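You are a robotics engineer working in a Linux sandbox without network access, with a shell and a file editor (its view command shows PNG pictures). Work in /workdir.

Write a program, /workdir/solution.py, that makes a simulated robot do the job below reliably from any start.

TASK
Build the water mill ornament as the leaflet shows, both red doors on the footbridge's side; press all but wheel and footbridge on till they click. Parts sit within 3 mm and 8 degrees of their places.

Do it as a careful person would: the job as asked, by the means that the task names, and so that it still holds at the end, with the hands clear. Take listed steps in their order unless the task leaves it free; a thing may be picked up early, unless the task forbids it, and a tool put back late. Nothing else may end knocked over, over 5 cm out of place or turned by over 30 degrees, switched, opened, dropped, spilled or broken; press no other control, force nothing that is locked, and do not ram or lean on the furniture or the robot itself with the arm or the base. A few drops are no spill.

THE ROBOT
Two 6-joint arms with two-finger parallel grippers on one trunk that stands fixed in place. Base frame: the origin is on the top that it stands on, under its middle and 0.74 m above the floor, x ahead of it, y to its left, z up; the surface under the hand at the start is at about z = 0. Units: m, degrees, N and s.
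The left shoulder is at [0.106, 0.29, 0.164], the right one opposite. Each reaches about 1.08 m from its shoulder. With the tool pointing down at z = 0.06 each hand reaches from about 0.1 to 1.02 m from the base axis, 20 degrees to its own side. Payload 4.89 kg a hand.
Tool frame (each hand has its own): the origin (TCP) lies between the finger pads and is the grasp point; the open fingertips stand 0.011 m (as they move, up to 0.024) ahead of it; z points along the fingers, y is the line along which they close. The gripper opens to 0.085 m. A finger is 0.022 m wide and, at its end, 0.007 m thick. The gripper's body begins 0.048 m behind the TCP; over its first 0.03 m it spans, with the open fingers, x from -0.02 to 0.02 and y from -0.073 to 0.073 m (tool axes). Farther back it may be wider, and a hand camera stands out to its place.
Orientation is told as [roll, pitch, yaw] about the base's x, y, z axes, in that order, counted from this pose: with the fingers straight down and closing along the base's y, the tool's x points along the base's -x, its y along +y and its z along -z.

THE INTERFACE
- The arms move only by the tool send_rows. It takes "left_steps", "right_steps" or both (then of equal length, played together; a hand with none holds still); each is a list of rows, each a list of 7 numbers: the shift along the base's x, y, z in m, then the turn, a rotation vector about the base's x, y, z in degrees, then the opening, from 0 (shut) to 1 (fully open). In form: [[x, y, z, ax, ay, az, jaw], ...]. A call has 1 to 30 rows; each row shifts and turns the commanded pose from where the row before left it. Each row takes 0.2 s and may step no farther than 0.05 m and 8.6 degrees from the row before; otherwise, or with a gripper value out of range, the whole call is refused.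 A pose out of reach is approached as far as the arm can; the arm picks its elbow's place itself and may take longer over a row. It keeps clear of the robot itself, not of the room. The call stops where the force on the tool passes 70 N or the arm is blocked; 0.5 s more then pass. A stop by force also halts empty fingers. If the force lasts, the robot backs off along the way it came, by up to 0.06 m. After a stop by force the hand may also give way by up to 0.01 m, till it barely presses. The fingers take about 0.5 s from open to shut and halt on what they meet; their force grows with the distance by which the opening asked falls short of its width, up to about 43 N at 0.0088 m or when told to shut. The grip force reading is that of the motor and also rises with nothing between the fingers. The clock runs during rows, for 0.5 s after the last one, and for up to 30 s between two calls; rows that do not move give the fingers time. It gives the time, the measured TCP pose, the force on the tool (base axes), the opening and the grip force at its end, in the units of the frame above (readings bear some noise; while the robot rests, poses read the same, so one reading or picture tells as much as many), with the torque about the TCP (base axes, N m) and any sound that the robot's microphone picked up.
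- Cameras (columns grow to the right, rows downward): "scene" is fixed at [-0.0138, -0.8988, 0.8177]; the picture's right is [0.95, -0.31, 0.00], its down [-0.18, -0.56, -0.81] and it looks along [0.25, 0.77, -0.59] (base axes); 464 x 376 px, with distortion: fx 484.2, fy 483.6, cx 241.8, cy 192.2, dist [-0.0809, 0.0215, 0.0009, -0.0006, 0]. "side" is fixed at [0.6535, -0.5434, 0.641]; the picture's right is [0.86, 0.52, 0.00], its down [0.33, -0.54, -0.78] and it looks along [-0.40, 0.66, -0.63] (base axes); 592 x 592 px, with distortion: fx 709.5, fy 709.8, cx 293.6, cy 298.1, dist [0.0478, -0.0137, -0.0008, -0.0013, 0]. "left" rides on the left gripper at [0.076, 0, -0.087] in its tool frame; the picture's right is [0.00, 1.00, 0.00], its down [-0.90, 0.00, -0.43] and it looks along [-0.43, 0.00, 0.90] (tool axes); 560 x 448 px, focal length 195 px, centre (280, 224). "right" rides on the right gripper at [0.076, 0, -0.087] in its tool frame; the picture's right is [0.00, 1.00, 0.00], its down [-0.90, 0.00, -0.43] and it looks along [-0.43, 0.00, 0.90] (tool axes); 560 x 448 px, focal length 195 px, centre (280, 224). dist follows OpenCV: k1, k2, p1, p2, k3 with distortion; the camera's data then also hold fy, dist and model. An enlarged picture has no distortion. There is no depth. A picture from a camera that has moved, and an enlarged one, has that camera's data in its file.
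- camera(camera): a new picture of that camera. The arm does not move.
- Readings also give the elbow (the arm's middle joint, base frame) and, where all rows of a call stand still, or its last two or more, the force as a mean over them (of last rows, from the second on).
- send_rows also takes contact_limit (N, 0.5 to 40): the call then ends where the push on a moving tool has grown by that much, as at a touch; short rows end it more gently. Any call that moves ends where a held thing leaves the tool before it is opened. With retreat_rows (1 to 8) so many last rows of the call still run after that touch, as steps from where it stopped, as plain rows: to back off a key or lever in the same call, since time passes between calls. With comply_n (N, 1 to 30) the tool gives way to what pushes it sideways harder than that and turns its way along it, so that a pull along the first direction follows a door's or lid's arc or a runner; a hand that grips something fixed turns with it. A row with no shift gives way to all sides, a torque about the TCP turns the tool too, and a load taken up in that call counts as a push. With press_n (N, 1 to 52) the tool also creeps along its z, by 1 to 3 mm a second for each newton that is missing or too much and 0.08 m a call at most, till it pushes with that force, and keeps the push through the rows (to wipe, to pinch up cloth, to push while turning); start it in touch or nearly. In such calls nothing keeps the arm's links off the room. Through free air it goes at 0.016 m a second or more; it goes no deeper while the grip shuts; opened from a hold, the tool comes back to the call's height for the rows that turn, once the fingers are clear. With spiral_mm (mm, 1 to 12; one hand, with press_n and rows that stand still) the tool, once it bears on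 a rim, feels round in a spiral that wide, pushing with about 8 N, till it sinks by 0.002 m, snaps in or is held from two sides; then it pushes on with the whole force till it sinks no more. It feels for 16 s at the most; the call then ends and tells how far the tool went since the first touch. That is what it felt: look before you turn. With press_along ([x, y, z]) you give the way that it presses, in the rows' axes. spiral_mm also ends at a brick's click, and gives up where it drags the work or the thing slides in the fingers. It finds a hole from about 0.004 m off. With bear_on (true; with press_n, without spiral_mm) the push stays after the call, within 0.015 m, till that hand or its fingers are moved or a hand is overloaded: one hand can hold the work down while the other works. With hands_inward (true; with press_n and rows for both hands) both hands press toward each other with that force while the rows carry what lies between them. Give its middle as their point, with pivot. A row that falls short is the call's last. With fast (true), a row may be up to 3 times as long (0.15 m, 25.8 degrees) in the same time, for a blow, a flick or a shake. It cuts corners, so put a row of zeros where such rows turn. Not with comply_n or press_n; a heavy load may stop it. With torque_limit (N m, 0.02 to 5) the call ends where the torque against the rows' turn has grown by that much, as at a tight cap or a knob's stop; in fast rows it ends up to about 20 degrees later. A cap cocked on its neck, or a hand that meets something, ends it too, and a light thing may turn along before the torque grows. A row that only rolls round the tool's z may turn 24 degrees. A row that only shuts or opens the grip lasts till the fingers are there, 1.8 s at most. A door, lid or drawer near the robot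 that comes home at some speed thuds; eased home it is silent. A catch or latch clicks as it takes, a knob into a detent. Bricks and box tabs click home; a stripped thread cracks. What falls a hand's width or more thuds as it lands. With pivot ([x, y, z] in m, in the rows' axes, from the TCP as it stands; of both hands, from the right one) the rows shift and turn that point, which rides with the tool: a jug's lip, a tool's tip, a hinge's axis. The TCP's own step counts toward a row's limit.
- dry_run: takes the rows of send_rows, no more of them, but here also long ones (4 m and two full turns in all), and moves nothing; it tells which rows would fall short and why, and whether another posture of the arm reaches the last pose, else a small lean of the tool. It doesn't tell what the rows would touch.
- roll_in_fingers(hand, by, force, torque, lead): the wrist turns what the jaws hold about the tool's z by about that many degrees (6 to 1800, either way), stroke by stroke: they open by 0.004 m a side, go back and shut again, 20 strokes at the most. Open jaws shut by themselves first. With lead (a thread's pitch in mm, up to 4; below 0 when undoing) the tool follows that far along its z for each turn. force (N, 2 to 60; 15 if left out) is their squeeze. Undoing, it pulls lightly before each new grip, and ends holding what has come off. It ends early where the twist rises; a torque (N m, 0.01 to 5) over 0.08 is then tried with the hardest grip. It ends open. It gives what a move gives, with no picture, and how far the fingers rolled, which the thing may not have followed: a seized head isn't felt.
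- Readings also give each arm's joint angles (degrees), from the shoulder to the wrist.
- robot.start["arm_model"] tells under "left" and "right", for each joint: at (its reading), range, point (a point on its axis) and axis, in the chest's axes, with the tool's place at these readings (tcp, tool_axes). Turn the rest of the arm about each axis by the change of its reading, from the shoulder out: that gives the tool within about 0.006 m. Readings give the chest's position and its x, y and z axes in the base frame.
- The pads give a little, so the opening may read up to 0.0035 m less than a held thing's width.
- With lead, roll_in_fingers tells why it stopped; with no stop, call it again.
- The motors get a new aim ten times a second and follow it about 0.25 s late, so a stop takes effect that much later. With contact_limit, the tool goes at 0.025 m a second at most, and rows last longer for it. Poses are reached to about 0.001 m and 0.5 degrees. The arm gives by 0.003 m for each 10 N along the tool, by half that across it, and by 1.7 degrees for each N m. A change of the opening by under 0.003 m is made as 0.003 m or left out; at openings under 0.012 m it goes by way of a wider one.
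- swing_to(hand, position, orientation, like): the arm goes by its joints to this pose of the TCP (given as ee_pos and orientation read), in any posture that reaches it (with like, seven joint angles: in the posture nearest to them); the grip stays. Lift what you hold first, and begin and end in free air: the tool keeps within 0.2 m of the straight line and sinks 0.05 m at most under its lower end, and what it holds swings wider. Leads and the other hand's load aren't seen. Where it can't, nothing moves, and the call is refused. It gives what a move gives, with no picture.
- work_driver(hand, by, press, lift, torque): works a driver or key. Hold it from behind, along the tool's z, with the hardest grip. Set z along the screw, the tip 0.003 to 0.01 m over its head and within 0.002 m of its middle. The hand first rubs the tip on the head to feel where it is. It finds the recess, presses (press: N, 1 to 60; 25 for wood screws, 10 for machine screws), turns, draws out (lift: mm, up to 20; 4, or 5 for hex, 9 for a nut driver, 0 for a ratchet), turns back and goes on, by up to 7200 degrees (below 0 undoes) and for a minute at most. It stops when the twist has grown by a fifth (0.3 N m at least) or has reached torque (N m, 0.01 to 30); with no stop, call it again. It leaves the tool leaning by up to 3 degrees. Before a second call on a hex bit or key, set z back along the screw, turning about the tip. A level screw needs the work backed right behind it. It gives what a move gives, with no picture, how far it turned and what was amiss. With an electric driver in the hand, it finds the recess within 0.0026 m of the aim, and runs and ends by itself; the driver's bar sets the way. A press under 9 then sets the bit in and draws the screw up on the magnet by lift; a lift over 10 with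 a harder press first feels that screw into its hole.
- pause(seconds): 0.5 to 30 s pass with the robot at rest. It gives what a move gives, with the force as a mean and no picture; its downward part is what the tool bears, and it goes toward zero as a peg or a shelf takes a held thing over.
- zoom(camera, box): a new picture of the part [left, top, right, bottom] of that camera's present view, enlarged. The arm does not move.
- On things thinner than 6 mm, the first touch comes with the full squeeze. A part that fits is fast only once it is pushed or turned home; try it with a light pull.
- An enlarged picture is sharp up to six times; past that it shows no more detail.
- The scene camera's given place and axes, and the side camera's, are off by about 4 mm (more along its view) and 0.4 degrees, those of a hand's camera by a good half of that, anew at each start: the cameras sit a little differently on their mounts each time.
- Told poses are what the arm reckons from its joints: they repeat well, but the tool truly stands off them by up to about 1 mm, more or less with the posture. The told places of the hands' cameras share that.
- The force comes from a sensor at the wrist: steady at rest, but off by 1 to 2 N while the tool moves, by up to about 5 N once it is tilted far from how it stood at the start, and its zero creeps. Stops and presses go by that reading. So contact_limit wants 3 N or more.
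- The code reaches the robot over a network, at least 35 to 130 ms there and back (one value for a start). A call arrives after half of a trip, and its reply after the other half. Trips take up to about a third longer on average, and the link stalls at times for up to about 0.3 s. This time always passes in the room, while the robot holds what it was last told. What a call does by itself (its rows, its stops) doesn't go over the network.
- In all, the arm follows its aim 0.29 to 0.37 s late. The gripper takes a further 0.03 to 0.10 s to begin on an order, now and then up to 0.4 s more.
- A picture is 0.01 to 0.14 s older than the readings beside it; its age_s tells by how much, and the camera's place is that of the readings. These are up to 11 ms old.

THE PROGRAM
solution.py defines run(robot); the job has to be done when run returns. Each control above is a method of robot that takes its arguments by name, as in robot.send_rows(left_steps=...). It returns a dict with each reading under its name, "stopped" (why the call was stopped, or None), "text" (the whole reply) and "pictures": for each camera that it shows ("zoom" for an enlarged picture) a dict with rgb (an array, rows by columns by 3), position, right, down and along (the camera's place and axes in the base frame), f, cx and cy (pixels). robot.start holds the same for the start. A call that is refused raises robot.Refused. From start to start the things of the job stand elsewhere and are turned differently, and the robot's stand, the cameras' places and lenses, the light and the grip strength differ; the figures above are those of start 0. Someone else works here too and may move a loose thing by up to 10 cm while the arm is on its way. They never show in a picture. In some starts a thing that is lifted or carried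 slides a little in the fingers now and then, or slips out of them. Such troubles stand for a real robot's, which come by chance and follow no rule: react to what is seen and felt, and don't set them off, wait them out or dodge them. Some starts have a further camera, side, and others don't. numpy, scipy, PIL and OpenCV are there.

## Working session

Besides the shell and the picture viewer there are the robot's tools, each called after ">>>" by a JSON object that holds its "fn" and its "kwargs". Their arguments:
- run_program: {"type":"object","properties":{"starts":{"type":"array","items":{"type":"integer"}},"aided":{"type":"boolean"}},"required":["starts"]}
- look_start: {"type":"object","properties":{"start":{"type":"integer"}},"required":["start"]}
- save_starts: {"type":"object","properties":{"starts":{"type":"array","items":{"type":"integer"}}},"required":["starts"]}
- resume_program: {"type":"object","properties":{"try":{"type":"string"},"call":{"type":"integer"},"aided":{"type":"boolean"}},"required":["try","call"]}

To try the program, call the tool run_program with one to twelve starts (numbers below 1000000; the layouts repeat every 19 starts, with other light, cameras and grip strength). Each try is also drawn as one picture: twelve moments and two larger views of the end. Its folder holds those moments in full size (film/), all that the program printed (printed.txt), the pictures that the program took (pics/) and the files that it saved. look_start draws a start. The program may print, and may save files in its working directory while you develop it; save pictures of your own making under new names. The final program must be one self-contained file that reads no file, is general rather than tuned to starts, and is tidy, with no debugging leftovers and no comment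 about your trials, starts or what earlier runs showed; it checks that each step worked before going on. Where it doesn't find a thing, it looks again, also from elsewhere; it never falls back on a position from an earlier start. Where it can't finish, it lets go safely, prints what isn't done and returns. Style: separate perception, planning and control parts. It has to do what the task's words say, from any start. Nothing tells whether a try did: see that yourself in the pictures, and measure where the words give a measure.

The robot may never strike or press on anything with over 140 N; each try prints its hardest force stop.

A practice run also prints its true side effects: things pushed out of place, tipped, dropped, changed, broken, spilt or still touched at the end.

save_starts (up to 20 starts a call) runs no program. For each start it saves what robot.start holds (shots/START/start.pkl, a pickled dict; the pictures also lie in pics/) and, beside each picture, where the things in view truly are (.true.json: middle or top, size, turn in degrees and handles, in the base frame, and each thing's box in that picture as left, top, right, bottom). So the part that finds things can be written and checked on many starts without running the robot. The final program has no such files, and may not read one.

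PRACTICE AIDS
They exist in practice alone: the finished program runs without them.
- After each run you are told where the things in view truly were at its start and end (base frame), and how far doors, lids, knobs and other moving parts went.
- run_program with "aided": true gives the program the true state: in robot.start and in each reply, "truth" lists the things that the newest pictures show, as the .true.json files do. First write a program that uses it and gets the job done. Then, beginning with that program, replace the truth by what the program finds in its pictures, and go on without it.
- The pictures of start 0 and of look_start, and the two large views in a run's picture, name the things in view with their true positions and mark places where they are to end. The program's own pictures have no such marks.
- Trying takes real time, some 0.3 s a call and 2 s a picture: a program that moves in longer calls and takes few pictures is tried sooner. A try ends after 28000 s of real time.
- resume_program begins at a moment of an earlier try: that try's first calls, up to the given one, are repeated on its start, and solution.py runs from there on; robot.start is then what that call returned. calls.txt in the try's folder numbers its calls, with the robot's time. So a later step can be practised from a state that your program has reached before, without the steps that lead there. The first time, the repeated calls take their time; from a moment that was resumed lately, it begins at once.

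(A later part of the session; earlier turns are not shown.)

```bash
cd /workdir; cat src/40_scene.py src/50_kin.py
```

```text
# ---------------------------------------------------------------------------
# Perception: finding things in an overview
# ---------------------------------------------------------------------------

Guess = collections.namedtuple("Guess", "pose oddity spread")
AT_REST = freedom((1.5, 1.5, 0.01), (0.02, 0.02, 3))
ROUGHLY = freedom((2, 2, 0.5), (1.5, 1.5, 3))
ANYHOW = freedom((2, 2, 2), (5, 5, 3))
BOARD_ASTRAY = freedom((3, 3, 0.05), (0.01, 0.01, 0.5))
LONGEST_SLIDE = 0.033


class Whereabouts(dict):
    """The poses of the parts that have been found."""

    def __missing__(self, part):
        raise Setback(f"the {part.name} is not in sight")


class Scene:
    """What is known of the things on the table."""

    def __init__(self):
        self.board = self.leaflet = None
        self.clutter = []
        self.poses, self.exact = Whereabouts(), set()
        self.built, self.clicked = [], set()

    def seat(self, part):
        return self.poses[BASE] @ Pose(np.multiply(part.seat, MM))

    def place(self, part, pose, exact=False):
        """Notes a new pose; what is built on the base goes along with it."""
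        self.poses[part] = pose
        (self.exact.add if exact else self.exact.discard)(part)
        self.poses.update({built: self.seat(built) for built in self.built if BASE in self.poses})

    def forget(self, part):
        """Drops a pose that has proved wrong; without the base, what is built on it has none either."""
        for lost in [part] + (self.built if part is BASE else []):
            self.poses.pop(lost, None)
            self.exact.discard(lost)
        if part in self.built:
            self.built.remove(part)

    def parts(self, *left_out):
        return [(part.shape, pose) for part, pose in self.poses.items() if part not in left_out]

    def bodies(self, *left_out):
        return [(TRUNK, Pose()), (BOARD, self.board), (LEAFLET, self.leaflet)] + self.clutter + self.parts(*left_out)

    def board_margin(self, points):
        """How far inside the board's edges these points lie."""
        return (BOARD.high - np.abs(self.board.inverse()(points)))[..., :2].min(-1)

    def floor(self, part, point):
        """Height of what a part whose middle is over this point would lie on."""
        if part is not BASE and BASE in self.poses:
            over = self.poses[BASE].inverse()(point) * [1, 1, 0] + 0.5 * ROCK_TOP * MM * EZ
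            if BASE.shape.distances(over[None])[0] < 0:
                return self.poses[BASE](over * [1, 1, 2])[2]
        return BOARD_TOP if self.board_margin(point) > -3 * MM or part is BASE else 0.0

    def set_down(self, part, attitude, point):
        """The part's pose when it lies in that attitude with its middle over the point."""
        pose = Pose(point - attitude @ part.shape.middle, attitude)
        return pose.shifted((self.floor(part, point) - pose(part.shape.corners)[:, 2].min()) * EZ)

    def lying_flat(self, base):
        return self.set_down(BASE, turn(EZ, heading(base.R[:, 0])), base(BASE.shape.middle))

    def misfit(self, part):
        """Distance and angle between a part and its seat."""
        pose, seat = self.poses[part], self.seat(part)
        if part.axle is not None and not part.leafy:
            axles = pose.R @ part.axle, seat.R @ part.axle
            return pose.gap(seat)[0], min(angle_between(axles[0], same @ axles[1]) for same in part.same)
        return min((pose.gap(seat @ Pose(R=same)) for same in part.same), key=lambda gap: gap[1])

    def is_seated(self, part):
        """Parts that click stand a little proud until they are pressed."""
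        distance, angle = self.misfit(part)
        return distance < (4.0 if part.push else 2.2) * MM and angle < 6


def find_tint(view):
    """The board's hue in this camera's pictures: the bluest that covers a good part of the picture."""
    hues = view.hues[view.rgb[..., 1] > 40]
    counts, levels, _ = np.histogram2d(*hues.T, bins=100, range=[(-0.5, 0.5)] * 2)
    common = levels[np.argwhere(49 * ndimage.uniform_filter(counts, 7) > 0.03 * view.rgb[..., 1].size)]
    if not len(common):
        raise Setback("the board is not in sight")
    tint = common[np.argmax(common @ [-1, 1])]
    for _ in range(3):
        tint = np.median(hues[np.linalg.norm(hues - tint, axis=1) < 0.06], 0)
    return tint


def find_board(view):
    """The board's pose, its y axis pointing away from the robot."""
    mask = cv2.morphologyEx(np.uint8(view.likeness("board") > 0.5), cv2.MORPH_OPEN, np.ones((3, 3)))
    labels, _ = ndimage.label(mask)
    sizes = np.bincount(labels[labels > 0], minlength=2)
    points = view.at_height(np.argwhere(sizes[labels] > 0.1 * sizes.max())[:, ::-1], BOARD_TOP)[:, :2]
    points = points[np.linalg.norm(points - np.median(points, 0), axis=1) < 1.4 * BOARD.radius]
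    centre, sides, angle = cv2.minAreaRect(np.float32(points))
    if np.abs(np.sort(sides)[::-1] - 2 * BOARD.high[:2]).max() > 0.03:
        raise Setback("the board is not wholly in sight")
    yaw = (angle + (90 if sides[0] < sides[1] else 0)) % 180 - 180
    return fit_pose(BOARD, Pose((*centre, 0), turn(EZ, yaw)), [view], BOARD_ASTRAY)[0]


def find_leaflet(view, board):
    """The pose of the leaflet's foot, the line beyond the board where the paper begins; None if there is none."""
    step = 1.5 * MM
    grid = np.dstack([*np.meshgrid(np.arange(-0.33, 0.33, step), np.arange(0.14, 0.3, step)), np.zeros((107, 440))])
    found = []
    for yaw in range(-8, 9):
        frame = board @ Pose(R=turn(EZ, yaw))
        paper = sample(view.likeness("paper"), view.pixels(frame(grid)))
        rise = ndimage.uniform_filter(paper[2:] - paper[:-2], (1, round(2 * LEAFLET.high[0] / step)), mode="constant")
        row, column = np.unravel_index(rise.argmax(), rise.shape)
        found.append((rise.max(), frame @ Pose(grid[row + 1, column])))
    strength, pose = max(found, key=first)
    return pose if strength > 0.2 else None


def refit_fixtures(scene, view):
    scene.board = fit_pose(BOARD, scene.board, [view], BOARD_ASTRAY)[0]
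    scene.leaflet = find_leaflet(view, scene.board) or scene.leaflet


def find_clutter(view, board):
    """Mounds that stand for whatever large, coloured things lie beside the board."""
    step = 3 * MM
    across, along = np.meshgrid(np.arange(-0.6, 0.6, step), np.arange(-0.2, 0.25, step))
    grid = board(np.dstack([across, along, 0 * along]))
    plain = np.max([view.likeness(paint) for paint in ("table", "board", "rock", "grey")], 0)
    odd = (sample(plain, view.pixels(grid)) < 0.1) & (np.abs(across) > BOARD.high[0] + 0.01)
    odd[odd] = view.shows(grid[odd])
    labels, count = ndimage.label(ndimage.binary_opening(odd, np.ones((3, 3))))
    mounds = []
    for foot in (grid[labels == label] for label in range(1, count + 1)):
        if len(foot) * step ** 2 > 0.006:
            foot = foot[ConvexHull(foot[:, :2]).vertices]
            top = (foot + foot.mean(0)) / 2 + 0.09 * EZ
            mounds.append((Shape([Solid(np.vstack([foot, top]) / MM)], spacing=6.0), Pose()))
    return mounds


def likely_places(part, view, scene, count=3):
    """Points where a patch of the part's paint and size stands out from its surroundings."""
    shrink, height = 3, BOARD_TOP + min(part.shape.high - part.shape.low) / 2
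    paint = "water" if part is BASE else part.shape.solids[0].paint
    likeness = cv2.resize(view.likeness(paint), None, fx=1 / shrink, fy=1 / shrink, interpolation=cv2.INTER_AREA)
    pixel = shrink * (view.camera.p[2] - height) / view.f
    size = min(0.3 * part.shape.radius, 0.012) / pixel
    standout = cv2.GaussianBlur(likeness, (0, 0), size) - 1.3 * cv2.GaussianBlur(likeness, (0, 0), 3 * size)
    peaks = np.argwhere((standout == ndimage.maximum_filter(standout, int(4 * size) | 1)) & (standout > 0.05))
    peaks = peaks[np.argsort(-standout[tuple(peaks.T)])]
    points = view.at_height((peaks[:, ::-1] + 0.5) * shrink, height)
    patches, _ = ndimage.label(cv2.GaussianBlur(likeness, (0, 0), size) > 0.05)
    small = np.bincount(patches.ravel())[patches[tuple(peaks.T)]] < (5 * part.shape.radius / pixel) ** 2
    plausible = scene.board_margin(points) > np.where(small, -0.2, 0.0)
    return points[plausible & in_sight(points, view.camera.p, view.screens + [(LEAFLET, scene.leaflet)])][:count]


def slide(part, pose, view, reach):
    """How well the picture's colours bear out the best level shift of a pose, and the shifted pose."""
    shifts = reach * np.array(list(itertools.product(np.linspace(-1, 1, 9), np.linspace(-1, 1, 9), [0])))
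    evidence = paint_match(part.shape, pose, view, shifts, skip=3)[0].sum(0)
    return evidence.max(), pose.shifted(shifts[evidence.argmax()])


def guesses_at(part, points, view, scene):
    """The poses at rest near these points that suit the colours best, each with how unusual it is."""
    radius, found = part.shape.radius, []
    for point, rest in itertools.product(points, part.rests if part in STEPS else part.rests[:1]):
        _, pose = max((slide(part, scene.set_down(part, spin @ rest, point), view, 0.35 * radius)
                       for spin in turns(EZ, 24)), key=first)
        evidence, pose = max((slide(part, pose.turned(turn(EZ, yaw), pose(part.shape.middle)), view, 0.08 * radius)
                              for yaw in (-5, 0, 5)), key=first)
        found.append((evidence, scene.set_down(part, pose.R, pose(part.shape.middle))))
    guesses = [Guess(pose, 0.0 if part.axle is EZ or (pose.R[2, 2] > 0.99 and part is not WHEEL) else 0.3, AT_REST)
               for evidence, pose in sorted(found, key=first, reverse=True)[:5] if evidence > 0]
    if part is WHEEL and WHEEL_REST in scene.poses:
        cradled = scene.poses[WHEEL_REST] @ WHEEL_ON_REST
        guesses += [Guess(Pose(cradled.p, turn(EZ, heading(cradled.R[:, k]))), 0.05, ANYHOW) for k in (0, 1)]
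    return guesses


def best_guess(part, guesses, views):
    """The guess that the views bear out best, fitted to them; None if they bear out none."""
    fits = [(guess, *fit_pose(part.shape, guess.pose, views, guess.spread)) for guess in guesses]
    tallies = [np.sum(paint_tally(part.shape, pose, views), 1) for _, pose, _ in fits]
    verdicts = [(share + evidence / max(area for _, area in tallies) - guess.oddity, guess._replace(pose=pose))
                for (guess, pose, share), (evidence, area) in zip(fits, tallies)
                if evidence > 0.05 * area and share + evidence / area > 0.45]
    return max(verdicts, key=first, default=(0, None))[1]


def locate(part, view, scene):
    """The part's pose, or None where the overview does not show it."""
    guesses = guesses_at(part, likely_places(part, view, scene), view, scene)
    best = best_guess(part, [guess._replace(spread=ROUGHLY) for guess in guesses], [view])
    return best and best.pose


def still_there(part, pose, view):
    """False where the overview shows the part's place and the part is not in it."""
    evidence, area = np.sum(paint_tally(part.shape, pose, [view]), 1)
    if area < 0.25 * part.shape.radius ** 2:
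        return True
    better, _ = slide(part, pose, view, 0.012)
    return evidence > 0 and evidence > better - 0.3 * area


def revise(scene, view, parts):
    """Brings what is known of these parts up to date with an overview."""
    for part in parts:
        if part in scene.poses and part not in scene.clicked:
            if not still_there(part, scene.poses[part], view.among(scene.parts(part))):
                scene.forget(part)
    for part in parts:
        if part not in scene.poses and part not in scene.built:
            pose = locate(part, view.among(scene.parts()), scene)
            if pose:
                scene.place(part, pose)


def mount_from_base(scene, views, mount):
    """The camera's place on the hand, the base's pose, and whether it lay flat, which fixes the heights."""
    views = [view.among((part.shape, scene.poses[part]) for part in scene.built) for view in views]
    pose, _ = fit_pose(BASE.shape, scene.poses[BASE], views[:1], freedom((4, 4, 3), (3, 3, 1.5)))
    found, pose = fit_mount(BASE.shape, pose, views, mount, freedom((4, 4, 3), (2, 2, 2)))
    flat = angle_between(pose.R[:, 2], EZ) < 1.2
    if flat:
        found, pose = fit_mount(BASE.shape, scene.lying_flat(pose), views, mount, freedom((3, 3, 0.05), (0.05, 0.05, 2)))
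    for view in views:
        view.camera = view.tool @ found
    if min(refine_pose(BASE.shape, pose, [view], freedom(0.3, 0.2))[1] for view in views) < 0.22:
        scene.forget(BASE)
        raise Setback("the views of the base do not agree")
    return found, pose, flat


def identify(part, views, scene):
    """The part's exact pose from close views of its known place, and whether the way round is certain."""
    known = scene.poses[part]
    guesses = [Guess(known, 0.1, ANYHOW)] + guesses_at(part, [known(part.shape.middle)], views[0], scene)
    best = best_guess(part, guesses, views)
    if best is None:
        return None, False
    verdicts = []
    for alike in part.alike:
        twin = best.pose @ Pose().turned(alike, part.shape.middle)
        pose, share = fit_pose(part.shape, twin, views, best.spread)
        evidence, area = paint_tally(part.shape, pose, views)
        weakest = (evidence / (area + 40 * MM ** 2)).min()
        verdicts.append((share + (weakest if len(area) > 1 else 0), weakest, pose))
    (merit, weakest, pose), *others = sorted(verdicts, key=first, reverse=True)
    if part.leafy:
        pose = with_leaves_fitted(part, pose, views)
    return pose, not others or (weakest > 0 and merit > others[0][0] + 0.08)


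def with_leaves_fitted(part, pose, views):
    """The plant's pose, turned about its stem to suit the leaves."""
    for spins in (np.arange(0, 360, 6), np.arange(-9, 9.1, 1)):
        poses = [pose @ Pose(R=turn(EZ, spin)) for spin in spins]
        scores = np.array([paint_tally(part.shape, turned, views)[0].sum() for turned in poses])
        pose = poses[ndimage.gaussian_filter1d(scores, 1.0).argmax()]
    return pose


def pinpoint(part, pose, view):
    """A known pose, put right sideways by one close view; None if the part is no longer there."""
    spread = freedom((1.5, 1.5, 0.01), (0.01, 0.01, 0.8))
    near, far = refine_pose(part.shape, pose, [view], spread), fit_pose(part.shape, pose, [view], spread)
    found, share = far if far[1] > near[1] + 0.04 else near
    fits = share + agreement(part.shape, found, [view]) > 0.5
    return found if fits and found.gap(pose)[0] < 4.5 * MM else None


def has_gone(part, pose, view):
    """Whether the view shows the bare board where the part was."""
    points = pose(part.shape.swatches.points[::4])
    points = points[view.shows(points)]
    return len(points) > SWATCHES / 16 and sample(view.likeness("board"), view.pixels(points)[None]).mean() > 0.6


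def as_gripped(grip, held):
    """A part's pose in the tool's frame once the pads have centred and squared it."""
    middle = held(grip.tool.backed(-0.7 * fingertip(grip.width * MM)).p)
    return held.turned(swing(held.R @ grip.tool.R[:, 1], EY), middle).shifted(-middle[1] * EY)


def between_pads(part, grip, held):
    pad = np.array(list(itertools.product(np.arange(-10, 11, 2), [grip.width / 2 - 1.5], np.arange(-36, 0, 2)))) * MM
    return part.shape.distances(held.inverse()(pad + fingertip(grip.width * MM) * EZ)).min() < 0


def place_in_hand(part, grip, held, view):
    """Where a gripped part sits in the hand: as it was taken, unless the picture clearly shows it has slid."""
    pose, into_tool, closing = view.tool @ held, view.tool.inverse(), view.tool.R[:, 1]
    across = unit(np.cross(closing, EZ))
    up = np.cross(across, closing)
    spread = freedom((0.5, 0.2, 2.0), (0.3, 4.0, 0.3), np.c_[across, closing, up])
    starts = [pose.shifted(-drop * up) for drop in np.arange(0, 0.04, 4 * MM)]
    fits = [refine_pose(part.shape, pose, [view], freedom(0.25, 0.4))]
    fits += [fit_pose(part.shape, start, [view], spread) for start in starts if between_pads(part, grip, into_tool @ start)]
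    tallies = np.array([np.sum(paint_tally(part.shape, found, [view]), 1)
                        / np.sum((found(part.shape.middle) - view.camera.p) ** 2) for found, _ in fits])
    merits = [share for _, share in fits] + tallies[:, 0] / max(tallies[:, 1].max(), 1e-6)
    return into_tool @ fits[merits.argmax()][0] if merits.max() > merits[0] + 0.13 else held
# ---------------------------------------------------------------------------
# Planning: the arm's kinematics
# ---------------------------------------------------------------------------

DOWN = np.diag([-1.0, 1.0, -1.0])
CAMERA_AXES = turn(EY, -25.5) @ turn(EZ, 90)
ARM_FOOT = np.array([0.06, -0.42, 0.164])
UPPER_ARM, FOREARM, SIDEWAYS, WRIST, HAND = 0.425, 0.392, 0.134, 0.100, 0.242


def tool_turn(yaw, pitch=0.0):
    """The tool's axes; a positive pitch leans its back away from its camera."""
    return turn(EZ, yaw) @ turn(EY, pitch) @ DOWN


def solve_arm(hand, tool):
    """Joint angles (elbow up) and the joints' places from shoulder to wrist, or None out of reach."""
    mirror = np.array([1.0, -1.0 if hand == "left" else 1.0, 1.0])
    along, across = tool.R[:, 2] * mirror, tool.R[:, 0] * mirror
    wrist = tool.p * mirror - HAND * along - ARM_FOOT
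    radius = np.hypot(wrist[0], wrist[1])
    if radius < SIDEWAYS + 0.03:
        return None
    pan = np.arctan2(wrist[1], wrist[0]) - np.arcsin(SIDEWAYS / radius)
    out, side = np.array([np.cos(pan), np.sin(pan), 0]), np.array([-np.sin(pan), np.cos(pan), 0])
    dip = np.arctan2(-along @ out, -along[2])
    link = np.cos(dip) * out - np.sin(dip) * EZ
    knuckle = wrist - WRIST * link
    bend = ((knuckle @ out) ** 2 + knuckle[2] ** 2 - UPPER_ARM ** 2 - FOREARM ** 2) / (2 * UPPER_ARM * FOREARM)
    if not -0.95 < bend < 0.99:
        return None
    elbow = np.arccos(bend)
    lift = np.arctan2(knuckle @ out, knuckle[2]) - np.arctan2(FOREARM * np.sin(elbow), UPPER_ARM + FOREARM * bend)
    roll = np.arctan2(-link @ (tool.R[:, 1] * -mirror * mirror[1]), -link @ across)
    angles = np.degrees([pan, lift, elbow, lift + elbow - dip, np.arccos(along @ side), roll])
    joint = UPPER_ARM * (np.sin(lift) * out + np.cos(lift) * EZ)
    places = np.array([0.138 * side, joint + 0.138 * side, joint, knuckle - 0.127 * side, knuckle, wrist])
    return angles, (places + ARM_FOOT) * mirror


def lean_and_yaw(R):
    lean = swing(-EZ, R[:, 2])
    return Rotation.from_matrix(lean).as_rotvec(), heading((lean.T @ R @ DOWN)[:, 0])


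def straight_path(hand, start, goal, step, turn_step):
    """Poses from start to goal, turning the way round that the wrist's roll allows; None if there is none."""
    (lean0, yaw0), (lean1, yaw1) = lean_and_yaw(start.R), lean_and_yaw(goal.R)
    short = (yaw1 - yaw0 + 180) % 360 - 180
    for sweep in sorted((short, short - 360, short + 360), key=abs):
        degrees = abs(sweep) + np.degrees(np.linalg.norm(lean1 - lean0))
        count = int(np.ceil(max(1, np.linalg.norm(goal.p - start.p) / step, degrees / turn_step)))
        path = [Pose(start.p + (goal.p - start.p) * t,
                     Rotation.from_rotvec(lean0 + (lean1 - lean0) * t).as_matrix() @ tool_turn(yaw0 + sweep * t))
                for t in np.linspace(0, 1, count + 1)]
        arms = [solve_arm(hand, pose) for pose in path]
        if None not in arms:
            rolls = np.array([angles[5] for angles, _ in arms])
            if np.abs(np.diff(rolls)).max() < 90 and np.abs(rolls).max() < 174.5:
                return path
    return None


def path_through(hand, poses, step=0.04, turn_step=7.5):
    legs = [straight_path(hand, a, b, step, turn_step) for a, b in zip(poses, poses[1:])]
    return None if None in legs else poses[:1] + [pose for leg in legs for pose in leg[1:]]
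```

```bash
cd /workdir; cat src/55_plan.py
```

```text
# ---------------------------------------------------------------------------
# Planning: grips, places to put things, viewpoints and paths
# ---------------------------------------------------------------------------

HANDS = ("right", "left")
PARKED = {"left": Pose((0.42, 0.31, 0.6), DOWN), "right": Pose((0.42, -0.31, 0.6), DOWN)}
LOOKOUT, STANDOFF, HOVER = 0.38, 0.07, 0.036
COMFORT, LIMB_RADIUS, HEADROOM = 4 * MM, 0.056, 0.015
BARRED = 1e6

# `tool` is the tool's pose in the part's frame while the part is at `start`; `width` and `gap` are in mm.
Grip = collections.namedtuple("Grip", "cost start tool width gap")
Move = collections.namedtuple("Move", "cost hand part grip goal")


@functools.lru_cache(maxsize=None)
def parked_arm(hand):
    """Bodies that stand for an arm while it waits."""
    places = np.vstack([ARM_FOOT * [1, -1 if hand == "left" else 1, 0], solve_arm(hand, PARKED[hand])[1]]) / MM
    cube = np.array(list(itertools.product((-55, 55), repeat=3)))
    links = [Solid(np.vstack([a + cube, b + cube])) for a, b in zip(places, places[1:])]
    return [(Shape(links, spacing=12.0), Pose()), (hand_shape(85), PARKED[hand])]


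@functools.lru_cache(maxsize=None)
def pad_places(pinch):
    """Every way to lay the pads on a pinch: tool axes, fingertips' middle, cost, and a label for near-equal ways."""
    ranges, closing = np.array([pinch.x, pinch.y, pinch.z], float), np.eye(3)[pinch.axis]
    half = np.diff(ranges)[:, 0] / 2 * (1 - closing)
    patch = np.unique(list(itertools.product(*np.linspace(-half, half, 15).T)), axis=0)
    rows = []
    for number, spin in enumerate(turns(closing, 48)):
        along = spin @ np.roll(closing, 1)
        across = np.cross(closing, along)
        u, w = patch @ across, patch @ along
        sides = 2.0 * np.arange(-int(u.max() / 2) - 3, int(u.max() / 2) + 4)
        side, depth = (grid.reshape(-1, 1) for grid in np.meshgrid(sides, np.arange(w.min() + 2, w.max() + 12, 0.5)))
        touched = (np.abs(u - side) < 9.5) & (w < depth - 1.5) & (w > depth - 36)
        share = touched / np.maximum(touched.sum(1, keepdims=True), 1)
        mean_u, mean_w = share @ u, share @ w
        span = np.sqrt(12 * np.maximum(share @ (u * u + w * w) - mean_u ** 2 - mean_w ** 2, 0))
        side, depth = side[:, 0], depth[:, 0]
        cost = 20 / (span + 0.1) + 0.05 * np.abs(mean_u - side) + 0.04 * np.hypot(mean_u, mean_w) + 0.015 * (depth - w.min())
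        label = (number * 40 + np.rint(side / 6) + 20) * 40 + np.rint(depth / 4) + 20
        tips = (ranges.mean(1) + side[:, None] * across + depth[:, None] * along) * MM
        axes = np.broadcast_to(np.c_[across, closing, along], (len(tips), 3, 3))
        rows.append([column[span > 3.5] for column in (axes, tips, cost + pinch.cost, label)])
    return [np.concatenate(column) for column in zip(*rows)]


def levelled(part, pose):
    """Equal poses of a round part in which its pinches lie level; the pose itself for other parts."""
    if part.axle is None:
        return [pose]
    up = pose.R[2]
    if abs(up @ part.axle) > 0.85:
        return [pose @ Pose(R=spin) for spin in part.spins]
    x = unit(np.cross(part.axle, up))
    return [pose @ Pose(R=np.c_[x, np.cross(EZ, x), EZ] if part.axle is EZ else np.c_[x, EY, np.cross(x, EY)])]


def grips_between(part, start, goal, seating):
    """Grips that keep the fingers off the floor and the hand steep enough at both poses, best first."""
    grips = []
    for pinch, pose in itertools.product(part.pinches, levelled(part, start)):
        axes, tips, cost, labels = pad_places(pinch)
        width = float(np.diff((pinch.x, pinch.y, pinch.z)[pinch.axis])[0])
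        for end, seated in ((pose, False), (goal, seating)):
            rise = end.R[2] @ axes
            lean = np.degrees(np.arccos(np.clip(-rise[:, 2], -1, 1)))
            height = (tips @ end.R[2] - (part.shape.corners @ end.R[2]).min()) / MM
            height -= np.abs(rise[:, :2]) @ [11, width / 2 + 12]
            cost = cost + (lean / (14 if seated else 35)) ** 2 + BARRED * ((lean > 61) | (height < 1.1))
            cost = cost + (0.25 * np.maximum(5 - height, 0) if seated else 0.15 * np.maximum(2.5 - height, 0))
        order = np.flatnonzero(cost < 16)
        order = order[np.argsort(cost[order])]
        for k in order[np.unique(labels[order], return_index=True)[1]]:
            tool = Pose(tips[k], axes[k]).backed(fingertip(width * MM))
            grips += [Grip(cost[k] + extra, pose, tool @ Pose(R=flip), width, gap)
                      for flip in turns(EZ, 2) for gap, extra in ((5, 0.0), (2.5, 0.7))]
    return sorted(grips, key=first)[:1500]


def has_slack(hand, tool):
    """Whether the arm is short enough of its limits to come and go there."""
    arms = [solve_arm(hand, pose) for pose in (tool, Pose((*tool.p[:2], max(tool.p[2], 0.24)), tool.R))]
    return all(arm is not None and 22 < arm[0][2] < 156 and abs(arm[0][5]) < 170 for arm in arms)


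def level_way(start, goal):
    """Level poses on the board, evenly spaced from the start's place and heading to the goal's."""
    yaw = heading(start.R[:, 0])
    sweep = (heading(goal.R[:, 0]) - yaw + 180) % 360 - 180
    return [Pose((*(start.p + share * (goal.p - start.p))[:2], BOARD_TOP), turn(EZ, yaw + share * sweep))
            for share in np.linspace(0, 1, 7)]


class Planner:
    """Chooses among the ways to do a thing in the scene as it is known."""

    def __init__(self, scene):
        self.scene = scene
        self.hand = HANDS[0]
        self.mishaps = []

    def reaches(self, hand, tool, bodies, berth=0.045):
        """Whether the arm can take this pose with its links clear of everything and its hand clear of the other arm."""
        arm = solve_arm(hand, tool)
        if arm is None or arm[1][3:, 2].min() < LIMB_RADIUS + 0.02:
            return False
        idle = parked_arm(HANDS[hand == HANDS[0]])
        limbs = np.vstack([points_along(a, b, 0.03) for a, b in zip(arm[1][2:], arm[1][3:])] + [arm[1][3:]])
        return (all(shape.distance(pose.inverse()(limbs), LIMB_RADIUS) >= LIMB_RADIUS for shape, pose in bodies + idle)
                and separation(hand_shape(85), tool, idle, berth) >= berth)

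    def strain(self, hand, tool, shut, wide, bodies):
        """The cost of working at a tool pose, with the fingers between two openings (mm)."""
        shut, wide = hand_shape(round(shut)), hand_shape(round(wide))
        tests = ((wide, tool), (shut, tool), (wide, tool.backed(STANDOFF / 2)), (wide, tool.backed(STANDOFF)))
        if not has_slack(hand, tool) or any(clearance(*test, bodies, 1 * MM) < 0.8 * MM for test in tests):
            return BARRED
        if not all(has_slack(hand, pose) and self.reaches(hand, pose, bodies) for pose in (tool, tool.backed(STANDOFF))):
            return BARRED
        room = clearance(wide, tool.shifted(COMFORT * EZ), bodies, COMFORT)
        repeats = sum(hand == other and np.all(np.less(tool.gap(pose), (0.02, 20))) for other, pose in self.mishaps)
        return 0.9 * (COMFORT - room) / MM + 2.5 * repeats

    def grip_strain(self, hand, grip, pose, bodies):
        return self.strain(hand, pose @ grip.tool, grip.width, grip.width + 2 * grip.gap, bodies)

    def has_room(self, part, grip, tool):
        """Whether the hand, with the part sitting in it as it now does, fits at this pose."""
        hand = hand_shape(round(grip.width + 2 * grip.gap))
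        return solve_arm(self.hand, tool) is not None and clearance(hand, tool, self.scene.bodies(part), MM) > -0.5 * MM

    def best_move(self, part, grips, goals, bodies, picks, hands=HANDS, onward=lambda goal: True):
        """The cheapest way to take a part with one of the grips to one of the goals; `picks` keeps what is tested."""
        best = Move(BARRED, None, part, None, None)
        for grip, hand in itertools.product(grips, sorted(hands, key=lambda hand: hand != self.hand)):
            if grip.cost > best.cost - 0.6:
                break
            cost = grip.cost + (0 if hand == self.hand else 4)
            if cost < best.cost and (hand, id(grip)) not in picks:
                own = clearance(hand_shape(round(grip.width + 2)), grip.start @ grip.tool, [(part.shape, grip.start)], MM)
                picks[hand, id(grip)] = self.grip_strain(hand, grip, grip.start, bodies) if own > 0.6 * MM else BARRED
            cost += picks.get((hand, id(grip)), BARRED)
            for swivel, goal in sorted(((grip.start.gap(goal)[1] / 400, goal) for goal in goals if cost < best.cost), key=first):
                if cost + swivel < best.cost:
                    total = cost + swivel + self.grip_strain(hand, grip, goal, bodies)
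                    if total < best.cost and onward(goal):
                        best = Move(total, hand, part, grip, goal)
        return best if best.hand else None

    def free_spots(self, part, start, bodies, count=4):
        """Points on the board with room round them, best first."""
        grid = np.array(list(itertools.product(np.arange(-0.26, 0.261, 0.02), np.arange(-0.1, 0.101, 0.02), [0.015])))
        points = self.scene.board(grid)
        room = np.min([shape.distances(pose.inverse()(points)) for shape, pose in bodies if shape is not BOARD], 0)
        away = np.linalg.norm(points - start.p, axis=1) + 2 * np.abs(grid[:, 0])
        cost = np.where(room > part.shape.radius + 0.008, away - 12 * np.minimum(room, part.shape.radius + 0.05), BARRED)
        spots = []
        while len(spots) < count and cost.min() < BARRED:
            spots.append(points[cost.argmin()])
            cost[np.linalg.norm(points - spots[-1], axis=1) < 0.06] = BARRED
        return spots

    def put_aside(self, part, start, bodies, rests, onward=lambda goal: True, keep_off=(), grips=None, hands=HANDS):
        """A move that leaves the part at a free spot, in the first of these attitudes that works."""
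        for rest in rests:
            attitude = levelled(part, Pose(R=rest))[0]
            options, picks = grips or grips_between(part, start, attitude, False), {}
            for spot in self.free_spots(part, start, bodies + list(keep_off)) if options else ():
                goals = [self.scene.set_down(part, spin @ attitude.R, spot) for spin in turns(EZ, 12)]
                move = self.best_move(part, options, goals, bodies, picks, hands, functools.cache(onward))
                if move:
                    return move
        return None

    def route(self, part, start, bodies, stops, limit=9):
        """The first move of a way to the part's seat that sets it down so many times in between."""
        if stops == 0:
            seats = [self.scene.seat(part) @ Pose(R=same) for same in part.same]
            grips = [grip for grip in grips_between(part, start, seats[0], True) if grip.cost < limit]
            return self.best_move(part, grips, seats, bodies, {})
        return self.put_aside(part, start, bodies, part.rests[:1] if stops == 1 and part is not WHEEL else part.rests,
                              lambda goal: self.route(part, goal, bodies, stops - 1))

    def next_move(self, part):
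        """The next move towards seating a part; it may be one that takes a neighbour out of the way."""
        start, bodies = self.scene.poses[part], self.scene.bodies(part)
        for stops, limit in ((0, 9), (1, 9), (2, 9), (0, 16)):
            move = self.route(part, start, bodies, stops, limit)
            if move:
                return move
        places = (start(part.shape.middle), self.scene.seat(part).p)
        loose = [other for other in STEPS if other in self.scene.poses and other not in self.scene.built + [part]]
        nearness = lambda other: other.shape.distances(self.scene.poses[other].inverse()(places)).min()
        for other in sorted(loose, key=nearness)[:3]:
            move = nearness(other) < 0.07 and self.clear_away(other, [(other.shape, self.scene.poses[other])])
            if move:
                return move
        raise Setback(f"no way to take the {part.name}")

    def clear_away(self, part, keep_off):
        return self.put_aside(part, self.scene.poses[part], self.scene.bodies(part), part.rests, keep_off=keep_off)

    def way_down(self, load):
        """Where the part in the hand can be left."""
        part, grip = load.part, load.grip._replace(tool=load.held.inverse())
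        rests = sorted([grip.start.R] + part.rests, key=lambda rest: angle_between(rest[2], grip.start.R[2]))
        bodies = self.scene.bodies(part)
        for rest, spot in itertools.product(rests, self.free_spots(part, grip.start, bodies)):
            goals = [self.scene.set_down(part, spin @ rest, spot) for spin in turns(EZ, 12)]
            cost, goal = min(((self.grip_strain(self.hand, grip, goal, bodies), goal) for goal in goals), key=first)
            if cost < BARRED:
                return goal
        raise Setback(f"nowhere to put the {part.name} down")

    def pressing_pose(self, part):
        """The hand, and its pose with the fingertips on the seated part."""
        push, pose, options = part.push, self.scene.poses[part], []
        for hand, yaw, pitch in itertools.product(HANDS, push.headings, (0, 7, -7, 14, -14, 21, -21)):
            tool = Pose(pose(np.multiply(push.point, MM)), tool_turn(heading(pose.R[:, 0]) + yaw, pitch))
            tool = tool.backed(fingertip(push.opening * MM))
            cost = (pitch / 10) ** 2 + (0 if hand == self.hand else 4) + abs(lean_and_yaw(tool.R)[1]) / 200
            options.append((cost, hand, tool))
        best = (BARRED, None, None)
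        for cost, hand, tool in sorted(options, key=first):
            if cost < best[0]:
                cost += self.strain(hand, tool, push.opening, push.opening, self.scene.bodies(part))
                best = min(best, (cost, hand, tool), key=first)
        if best[1] is None:
            raise Setback(f"no way to press the {part.name}")
        return best[1:]

    def base_is_borne(self, pose, margin):
        """Whether the board lies under every point at which the base is pressed."""
        points = [(0, 0, 0)] + [part.seat for part in STEPS if part.push and part not in self.scene.clicked]
        return self.scene.board_margin(pose(np.multiply(points, MM))).min() > margin

    def base_move(self):
        """A low slide that brings the base onto the board, or a move that clears its way."""
        start, fixed = self.scene.poses[BASE], self.scene.bodies(BASE, *STEPS)
        loose = [part for part in STEPS if part in self.scene.poses and part not in self.scene.built]
        things = [(part.shape, self.scene.poses[part]) for part in loose] + [body for body in fixed if body[0] is not BOARD]
        points = [pose(shape.skin[::3]) for shape, pose in things]
        points = [np.vstack([own[own[:, 2] < 0.08], [9, 9, 0]]) * [1, 1, 0] for own in points]
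        firsts, points = np.cumsum([0] + [len(own) for own in points[:-1]]), np.vstack(points)
        rim = ConvexHull(BASE.shape.corners[:, :2]).equations
        gaps = lambda pose: np.minimum.reduceat((pose.inverse()(points)[:, :2] @ rim[:, :2].T + rim[:, 2]).max(1), firsts)
        tight, options = np.minimum(gaps(level_way(start, start)[0]) - 1 * MM, 6 * MM), []
        for x, y, yaw in itertools.product(np.arange(-0.15, 0.181, 0.01), np.arange(-0.12, 0.121, 0.02), range(-90, 91, 10)):
            goal = Pose(start.p + (x, y, 0), turn(EZ, heading(start.R[:, 0]) + yaw))
            if self.base_is_borne(goal, 0.018):
                way = level_way(start, goal)[1:]
                room = np.array([gaps(pose) for pose in way])
                blocked = (room.min(0) < tight) | (room[-1] < 10 * MM)
                if not blocked[len(loose):].any():
                    crowding = np.clip(0.03 - room[-1], 0, 0.02).sum()
                    options.append((np.hypot(x, y) + abs(yaw) / 1200 + 0.08 * blocked.sum() + crowding, way, blocked))
        for _, way, blocked in sorted(options, key=first)[:40]:
            if blocked.any():
                move = self.clear_away(loose[blocked.argmax()], [(BASE.shape, pose) for pose in way])
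            else:
                move = self.best_move(BASE, grips_between(BASE, start, way[-1], True), way[-1:], self.scene.bodies(BASE), {})
            if move:
                return move
        raise Setback("no way to bring the base onto the board")

    def viewpoint(self, mount, tool, part, bearing):
        """A tool pose from which the camera sees the part from above and about that bearing."""
        pose, bodies = self.scene.poses[part], self.scene.bodies(part)
        middle, options = pose(part.shape.middle), []
        for off, out, up in itertools.product((0, 20, -20, 40, -40, 70, -70), (0.13, 0.08), (0.25, 0.3)):
            eye = middle + turn(EZ, bearing + off) @ EX * out + up * EZ
            hidden = 1 - in_sight(pose(part.shape.swatches.points[::20]) + MM * EZ, eye, bodies).mean()
            for R in (tool_turn(yaw) for yaw in range(0, 360, 30)):
                view = Pose(eye - R @ mount.p, R)
                x, y, z = (view @ mount).inverse()(middle)
                if abs(x / z) < 0.9 and -0.8 < y / z < 0.05:
                    cost = abs(off) / 25 - 25 * (out - up) + 8 * hidden + tool.gap(view)[1] / 150
                    options.append((cost, view))
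        return next((view for _, view in sorted(options, key=first) if self.is_free(view)), None)

    def round_views(self, mount, point):
        """Upright tool poses, a quarter turn apart, that have the camera nearly over the point."""
        tools = []
        for yaw in (0, 90, 180, -90):
            options = [Pose(point + height * EZ + R @ (0.05 * EX - mount.p * [1, 1, 0]), R) for height in np.arange(0.13, 0.3, 0.03)
                       for R in (tool_turn(yaw), tool_turn(yaw + 20), tool_turn(yaw - 20))]
            tools += itertools.islice(filter(self.is_free, options), 1)
        return tools

    def is_free(self, tool):
        """Whether the working hand has ample room at this pose."""
        bodies = self.scene.bodies()
        return (has_slack(self.hand, tool) and self.reaches(self.hand, tool, bodies)
                and clearance(hand_shape(85), tool, bodies, HEADROOM) >= HEADROOM
                and not any(hand == self.hand and tool.gap(pose)[0] < 0.03 for hand, pose in self.mishaps))

    def crossing(self, start, goal, opening_mm, load):
        """Poses from above the start to above the goal that clear the tallest part and everything else."""
        bodies = self.scene.bodies(load and load.part)
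        riders = [(hand_shape(opening_mm), Pose())] + ([(load.part.shape, load.held)] if load else [])
        tallest = max([0.08] + [pose(shape.corners)[:, 2].max() for shape, pose in self.scene.parts(load and load.part)])
        tallest += 0.02 if load else 0.0
        lowest = lambda tool: min((tool @ at)(shape.corners)[:, 2].min() for shape, at in riders)
        clear = lambda tool: all(clearance(shape, tool @ at, bodies, HEADROOM) > 0.008 for shape, at in riders)
        centre = self.scene.board.p
        for height in np.arange(0.1, 0.42, 0.02):
            ends = [Pose((*end.p[:2], max(height, end.p[2])), end.R) for end in (start, goal)]
            detours = [[]] + [[Pose((*centre[:2], height + 0.03), tool_turn(lean_and_yaw(end.R)[1])) for end in ends]]
            for via in detours if min(map(lowest, ends)) > tallest + HEADROOM else ():
                path = path_through(self.hand, [ends[0]] + via + [ends[1]])
                if path and min(map(lowest, path)) > tallest + HEADROOM and all(map(clear, path[1:-1])):
                    if all(self.reaches(self.hand, tool, bodies, HEADROOM) for tool in path[1:-1]):
                        return path
        raise Setback("no clear path")
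```

```bash
cd /workdir; cat src/70_control.py src/75_eyes.py
```

```text
# ---------------------------------------------------------------------------
# Control: the arms
# ---------------------------------------------------------------------------

FULL_OPENING = 85.3
STILL = np.zeros(6)

# The part in the hand; `held` is its pose in the tool's frame.
Load = collections.namedtuple("Load", "part grip held")


class Rig:
    """The robot, its latest readings, and how many clicks it has heard."""

    def __init__(self, robot):
        self.robot, self.readings, self.clicks = robot, dict(robot.start), 0

    def call(self, control, **arguments):
        try:
            reply = getattr(self.robot, control)(**arguments)
        except self.robot.Refused as refusal:
            raise Setback(f"{control} was refused: {refusal}") from refusal
        self.readings.update(reply)
        self.clicks += any(line.startswith("heard") and "snap" in line for line in reply["text"].splitlines())
        return reply


class Arm:
    """One arm with its gripper and its camera."""

    def __init__(self, rig, hand):
        self.rig, self.hand, self.jaw = rig, hand, 1.0
        self.lens = rig.robot.start["pictures"][hand]
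        self.mount = Pose(self.pose.inverse()(self.lens["position"]), CAMERA_AXES)
        self.tint, self.calibrated = None, False

    @property
    def pose(self):
        turned = Rotation.from_euler("xyz", self.rig.readings[f"{self.hand}_orientation"], degrees=True)
        return Pose(self.rig.readings[f"{self.hand}_ee_pos"], turned.as_matrix() @ DOWN)

    @property
    def opening_mm(self):
        return round(self.rig.readings[f"{self.hand}_opening"] / MM)

    def play(self, steps, **options):
        """Plays steps (shift and turn). Returns why they were cut short, if they were."""
        rows = [[float(x) for x in (*step, self.jaw)] for step in steps]
        for start in range(0, len(rows), 30):
            stopped = self.rig.call("send_rows", **{f"{self.hand}_steps": rows[start:start + 30]}, **options)["stopped"]
            if stopped:
                return stopped
        return None

    def follow(self, goals, step, turn_step, **options):
        path = path_through(self.hand, [self.pose, *goals], step, turn_step)
        if path is None:
            raise Setback("a pose is out of reach")
        steps = [np.r_[b.p - a.p, Rotation.from_matrix(b.R @ a.R.T).as_rotvec(degrees=True)] for a, b in zip(path, path[1:])]
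        return self.play(steps + [STILL], **options)

    def move(self, *goals, step=0.04):
        """Goes through free air."""
        stopped = self.follow(goals, step, 7.5)
        distance, angle = self.pose.gap(goals[-1])
        if stopped or distance > 5 * MM or angle > 3:
            raise Setback(f"the {self.hand} hand did not get there: {stopped or 'it fell short'}")

    def feel_to(self, goal, step=0.004, limit=4.0):
        """Goes slowly until it is there or has been stopped twice in one place. Returns whether it was stopped."""
        for _ in range(8):
            before = self.pose
            stopped = self.follow([goal], step, 2.0, contact_limit=limit)
            if self.pose.gap(before)[0] < 0.8 * MM or (not stopped and self.pose.gap(goal)[0] < 1.5 * MM):
                break
            step = min(step, 0.002)
        return bool(stopped)

    def trim(self, goal):
        """Takes out what the arm stands off a pose sideways."""
        for _ in range(3):
            if np.linalg.norm((goal.p - self.pose.p)[:2]) > 0.3 * MM:
                self.move(goal)

    def set_opening(self, opening_mm):
        self.jaw = min(opening_mm / FULL_OPENING, 1.0)
        self.play([STILL] * 3)

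    def press(self, forces, enough, **options):
        """Bears straight down on what the hand touches, with one force after another until it is enough."""
        bear = functools.partial(self.play, [STILL] * 4, press_along=[0, 0, -1])
        if not enough():
            for force in forces:
                bear(press_n=force, **(options or {"comply_n": 3}))
                if enough():
                    break
            bear(press_n=2, comply_n=2)

    def whole_picture(self):
        return self.rig.call("camera", camera=self.hand)["pictures"][self.hand]

    def picture_of(self, points, margin, tiles=1):
        """A picture enlarged to just take in the points, put together from tiles by tiles pieces."""
        size, local = np.array(self.lens["rgb"].shape[1::-1], float), (self.pose @ self.mount).inverse()(points)
        scale = self.lens["f"] / np.maximum(local[:, 2:], 0.02)
        low = np.clip(((local[:, :2] - margin) * scale).min(0) + size / 2, 0, size)
        high = np.clip(((local[:, :2] + margin) * scale).max(0) + size / 2, 0, size)
        span = size * np.clip(((high - low) / size).max(), 1 / 6, 1)
        corner = np.clip((low + high - span) / 2, 0, size - span)
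        boxes = [[(np.tile(corner, 2) + np.tile(span / tiles, 2) * (i, j, i + 1, j + 1)).tolist() for i in range(tiles)]
                 for j in range(tiles)]
        pieces = [[self.rig.call("zoom", camera=self.hand, box=box)["pictures"]["zoom"] for box in row] for row in boxes]
        return {**pieces[0][0], "rgb": np.vstack([np.hstack([piece["rgb"] for piece in row]) for row in pieces])}


class Mover:
    """Takes the working hand from place to place, with its load, while the other waits."""

    def __init__(self, robot, planner):
        self.rig, self.planner, self.load = Rig(robot), planner, None
        self.arms = {hand: Arm(self.rig, hand) for hand in HANDS}

    @property
    def arm(self):
        return self.arms[self.planner.hand]

    def park(self, hand):
        arm = self.arms[hand]
        arm.move(Pose((*arm.pose.p[:2], max(arm.pose.p[2], LOOKOUT)), arm.pose.R), PARKED[hand])

    def change_hands(self, hand):
        self.travel(PARKED[self.planner.hand])
        self.planner.hand = hand

    def travel(self, goal):
        """Goes up, across, and by feel down to the goal."""
        path = self.planner.crossing(self.arm.pose, goal, self.arm.opening_mm, self.load)
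        self.arm.move(path[0], *path, step=0.03 if self.load else 0.04)
        if path[-1].p[2] > goal.p[2] + MM:
            self.reach(goal)

    def reach(self, goal):
        """Goes by feel to a pose that should be free."""
        self.arm.feel_to(goal, limit=8)
        if self.arm.pose.gap(goal)[0] > 3 * MM:
            self.note_mishap(goal)
            raise Setback("something is in the way")

    def note_mishap(self, tool):
        self.planner.mishaps.append((self.planner.hand, tool))
# ---------------------------------------------------------------------------
# Control: looking
# ---------------------------------------------------------------------------


class Eyes:
    """Brings the working hand's camera where it can see, and keeps the scene up to date."""

    def __init__(self, mover):
        self.mover, self.planner, self.scene = mover, mover.planner, mover.planner.scene
        self.lookouts = itertools.cycle([(0.34, 0.0), (0.3, 0.1), (0.3, -0.1), (0.42, 0.0)])

    def view_of(self, picture):
        arm, load = self.mover.arm, self.mover.load
        screens = [(gripper_shape(arm.opening_mm), arm.pose)] + ([(load.part.shape, arm.pose @ load.held)] if load else [])
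        return View(picture, arm.pose, arm.mount, arm.tint, screens)

    def look_at(self, part, pose, margin=0.015):
        picture = self.mover.arm.picture_of(pose(part.shape.corners), margin)
        return self.view_of(picture).among(self.scene.parts(part))

    def first_look(self):
        """Finds what stays put: the board, the leaflet and the clutter beside them."""
        for hand in HANDS[::-1]:
            self.mover.park(hand)
        self.mover.arm.move(Pose((*next(self.lookouts), LOOKOUT), DOWN))
        view = self.take_tint()
        board = find_board(view)
        leaflet = find_leaflet(view, board)
        if leaflet is None:
            raise Setback("the leaflet is not in sight")
        self.scene.board, self.scene.leaflet, self.scene.clutter = board, leaflet, find_clutter(view, board)

    def take_tint(self):
        view = self.view_of(self.mover.arm.whole_picture())
        view.tint = self.mover.arm.tint = find_tint(view)
        return view

    def overview(self, aside=0.0):
        centre = self.scene.board.p + aside * EY
        self.mover.travel(Pose(centre + (0.01, 0, LOOKOUT), DOWN))
        if self.mover.arm.tint is None:
            self.take_tint()
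        area = centre + list(itertools.product((-0.26, 0.2), (-0.34, 0.34), [0]))
        return self.view_of(self.mover.arm.picture_of(area, 0.0, tiles=2))

    def survey(self):
        """Checks on every part, and looks for the missing ones from further places."""
        load = self.mover.load
        sought = [part for part in [BASE, WHEEL_REST] + STEPS if not (load and part is load.part)]
        for aside in (0.0, 0.17, -0.17):
            view = self.overview(aside)
            revise(self.scene, view, sought[:1])
            if BASE in self.scene.poses and not self.mover.arm.calibrated and not load:
                self.calibrate()
                view.camera = view.tool @ self.mover.arm.mount
            if not aside:
                refit_fixtures(self.scene, view)
            revise(self.scene, view, sought[1:])
            if all(part in self.scene.poses for part in sought):
                return

    def calibrate(self):
        """Finds the camera's true place on the hand from views of the base all round."""
        arm, pose, views = self.mover.arm, self.scene.poses[BASE], []
        for tool in self.planner.round_views(arm.mount, pose.p):
            self.mover.travel(tool)
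            views.append(self.view_of(arm.picture_of(pose(BASE.shape.corners), 0.01)))
        if len(views) < 3:
            raise Setback("no room to look at the base from all round")
        arm.mount, pose, arm.calibrated = mount_from_base(self.scene, views, arm.mount)
        self.scene.place(BASE, pose, exact=True)

    def use(self, hand):
        """Makes that hand the working one."""
        if hand != self.planner.hand:
            self.mover.change_hands(hand)
            if not self.mover.arm.calibrated:
                self.survey()

    def inspect(self, part):
        """Finds exactly how a part lies, from two close views or as many as it takes."""
        known, views = self.scene.poses[part], []
        axis = known.R[:, 0] if abs(known.R[2, 0]) < 0.7 else known.R[:, 2]
        for bearing in (40, 220, 130, 310):
            tool = self.planner.viewpoint(self.mover.arm.mount, self.mover.arm.pose, part, heading(axis) + bearing)
            if tool:
                self.mover.travel(tool)
                views.append(self.look_at(part, known))
            if tool and len(views) > 1:
                pose, sure = identify(part, views, self.scene)
                if pose is None:
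                    break
                if sure:
                    return self.scene.place(part, pose, exact=True)
        self.scene.forget(part)
        raise Setback(f"the {part.name} is not as it seemed")

    def pinpoint(self, part, pose):
        """The part's pose as the hand sees it from where it is now."""
        found = pinpoint(part, pose, self.look_at(part, pose))
        if found is None:
            self.scene.forget(part)
            raise Setback(f"the {part.name} is no longer where it was")
        return found

    def check_surroundings(self):
        """Makes sure that nothing in sight has left its place, perhaps for one in the hand's way."""
        view = self.view_of(self.mover.arm.whole_picture())
        for part, pose in self.scene.poses.items():
            if part not in self.scene.built and has_gone(part, pose, view):
                self.scene.forget(part)
                raise Setback(f"the {part.name} has been moved")

    def check_load(self):
        """Makes sure that the part is still in the hand, and notes how it sits there."""
        arm, load = self.mover.arm, self.mover.load
        view = self.look_at(load.part, arm.pose @ load.held)
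        view.screens = view.screens[:1]
        self.mover.load = load._replace(held=place_in_hand(*load, view))
```

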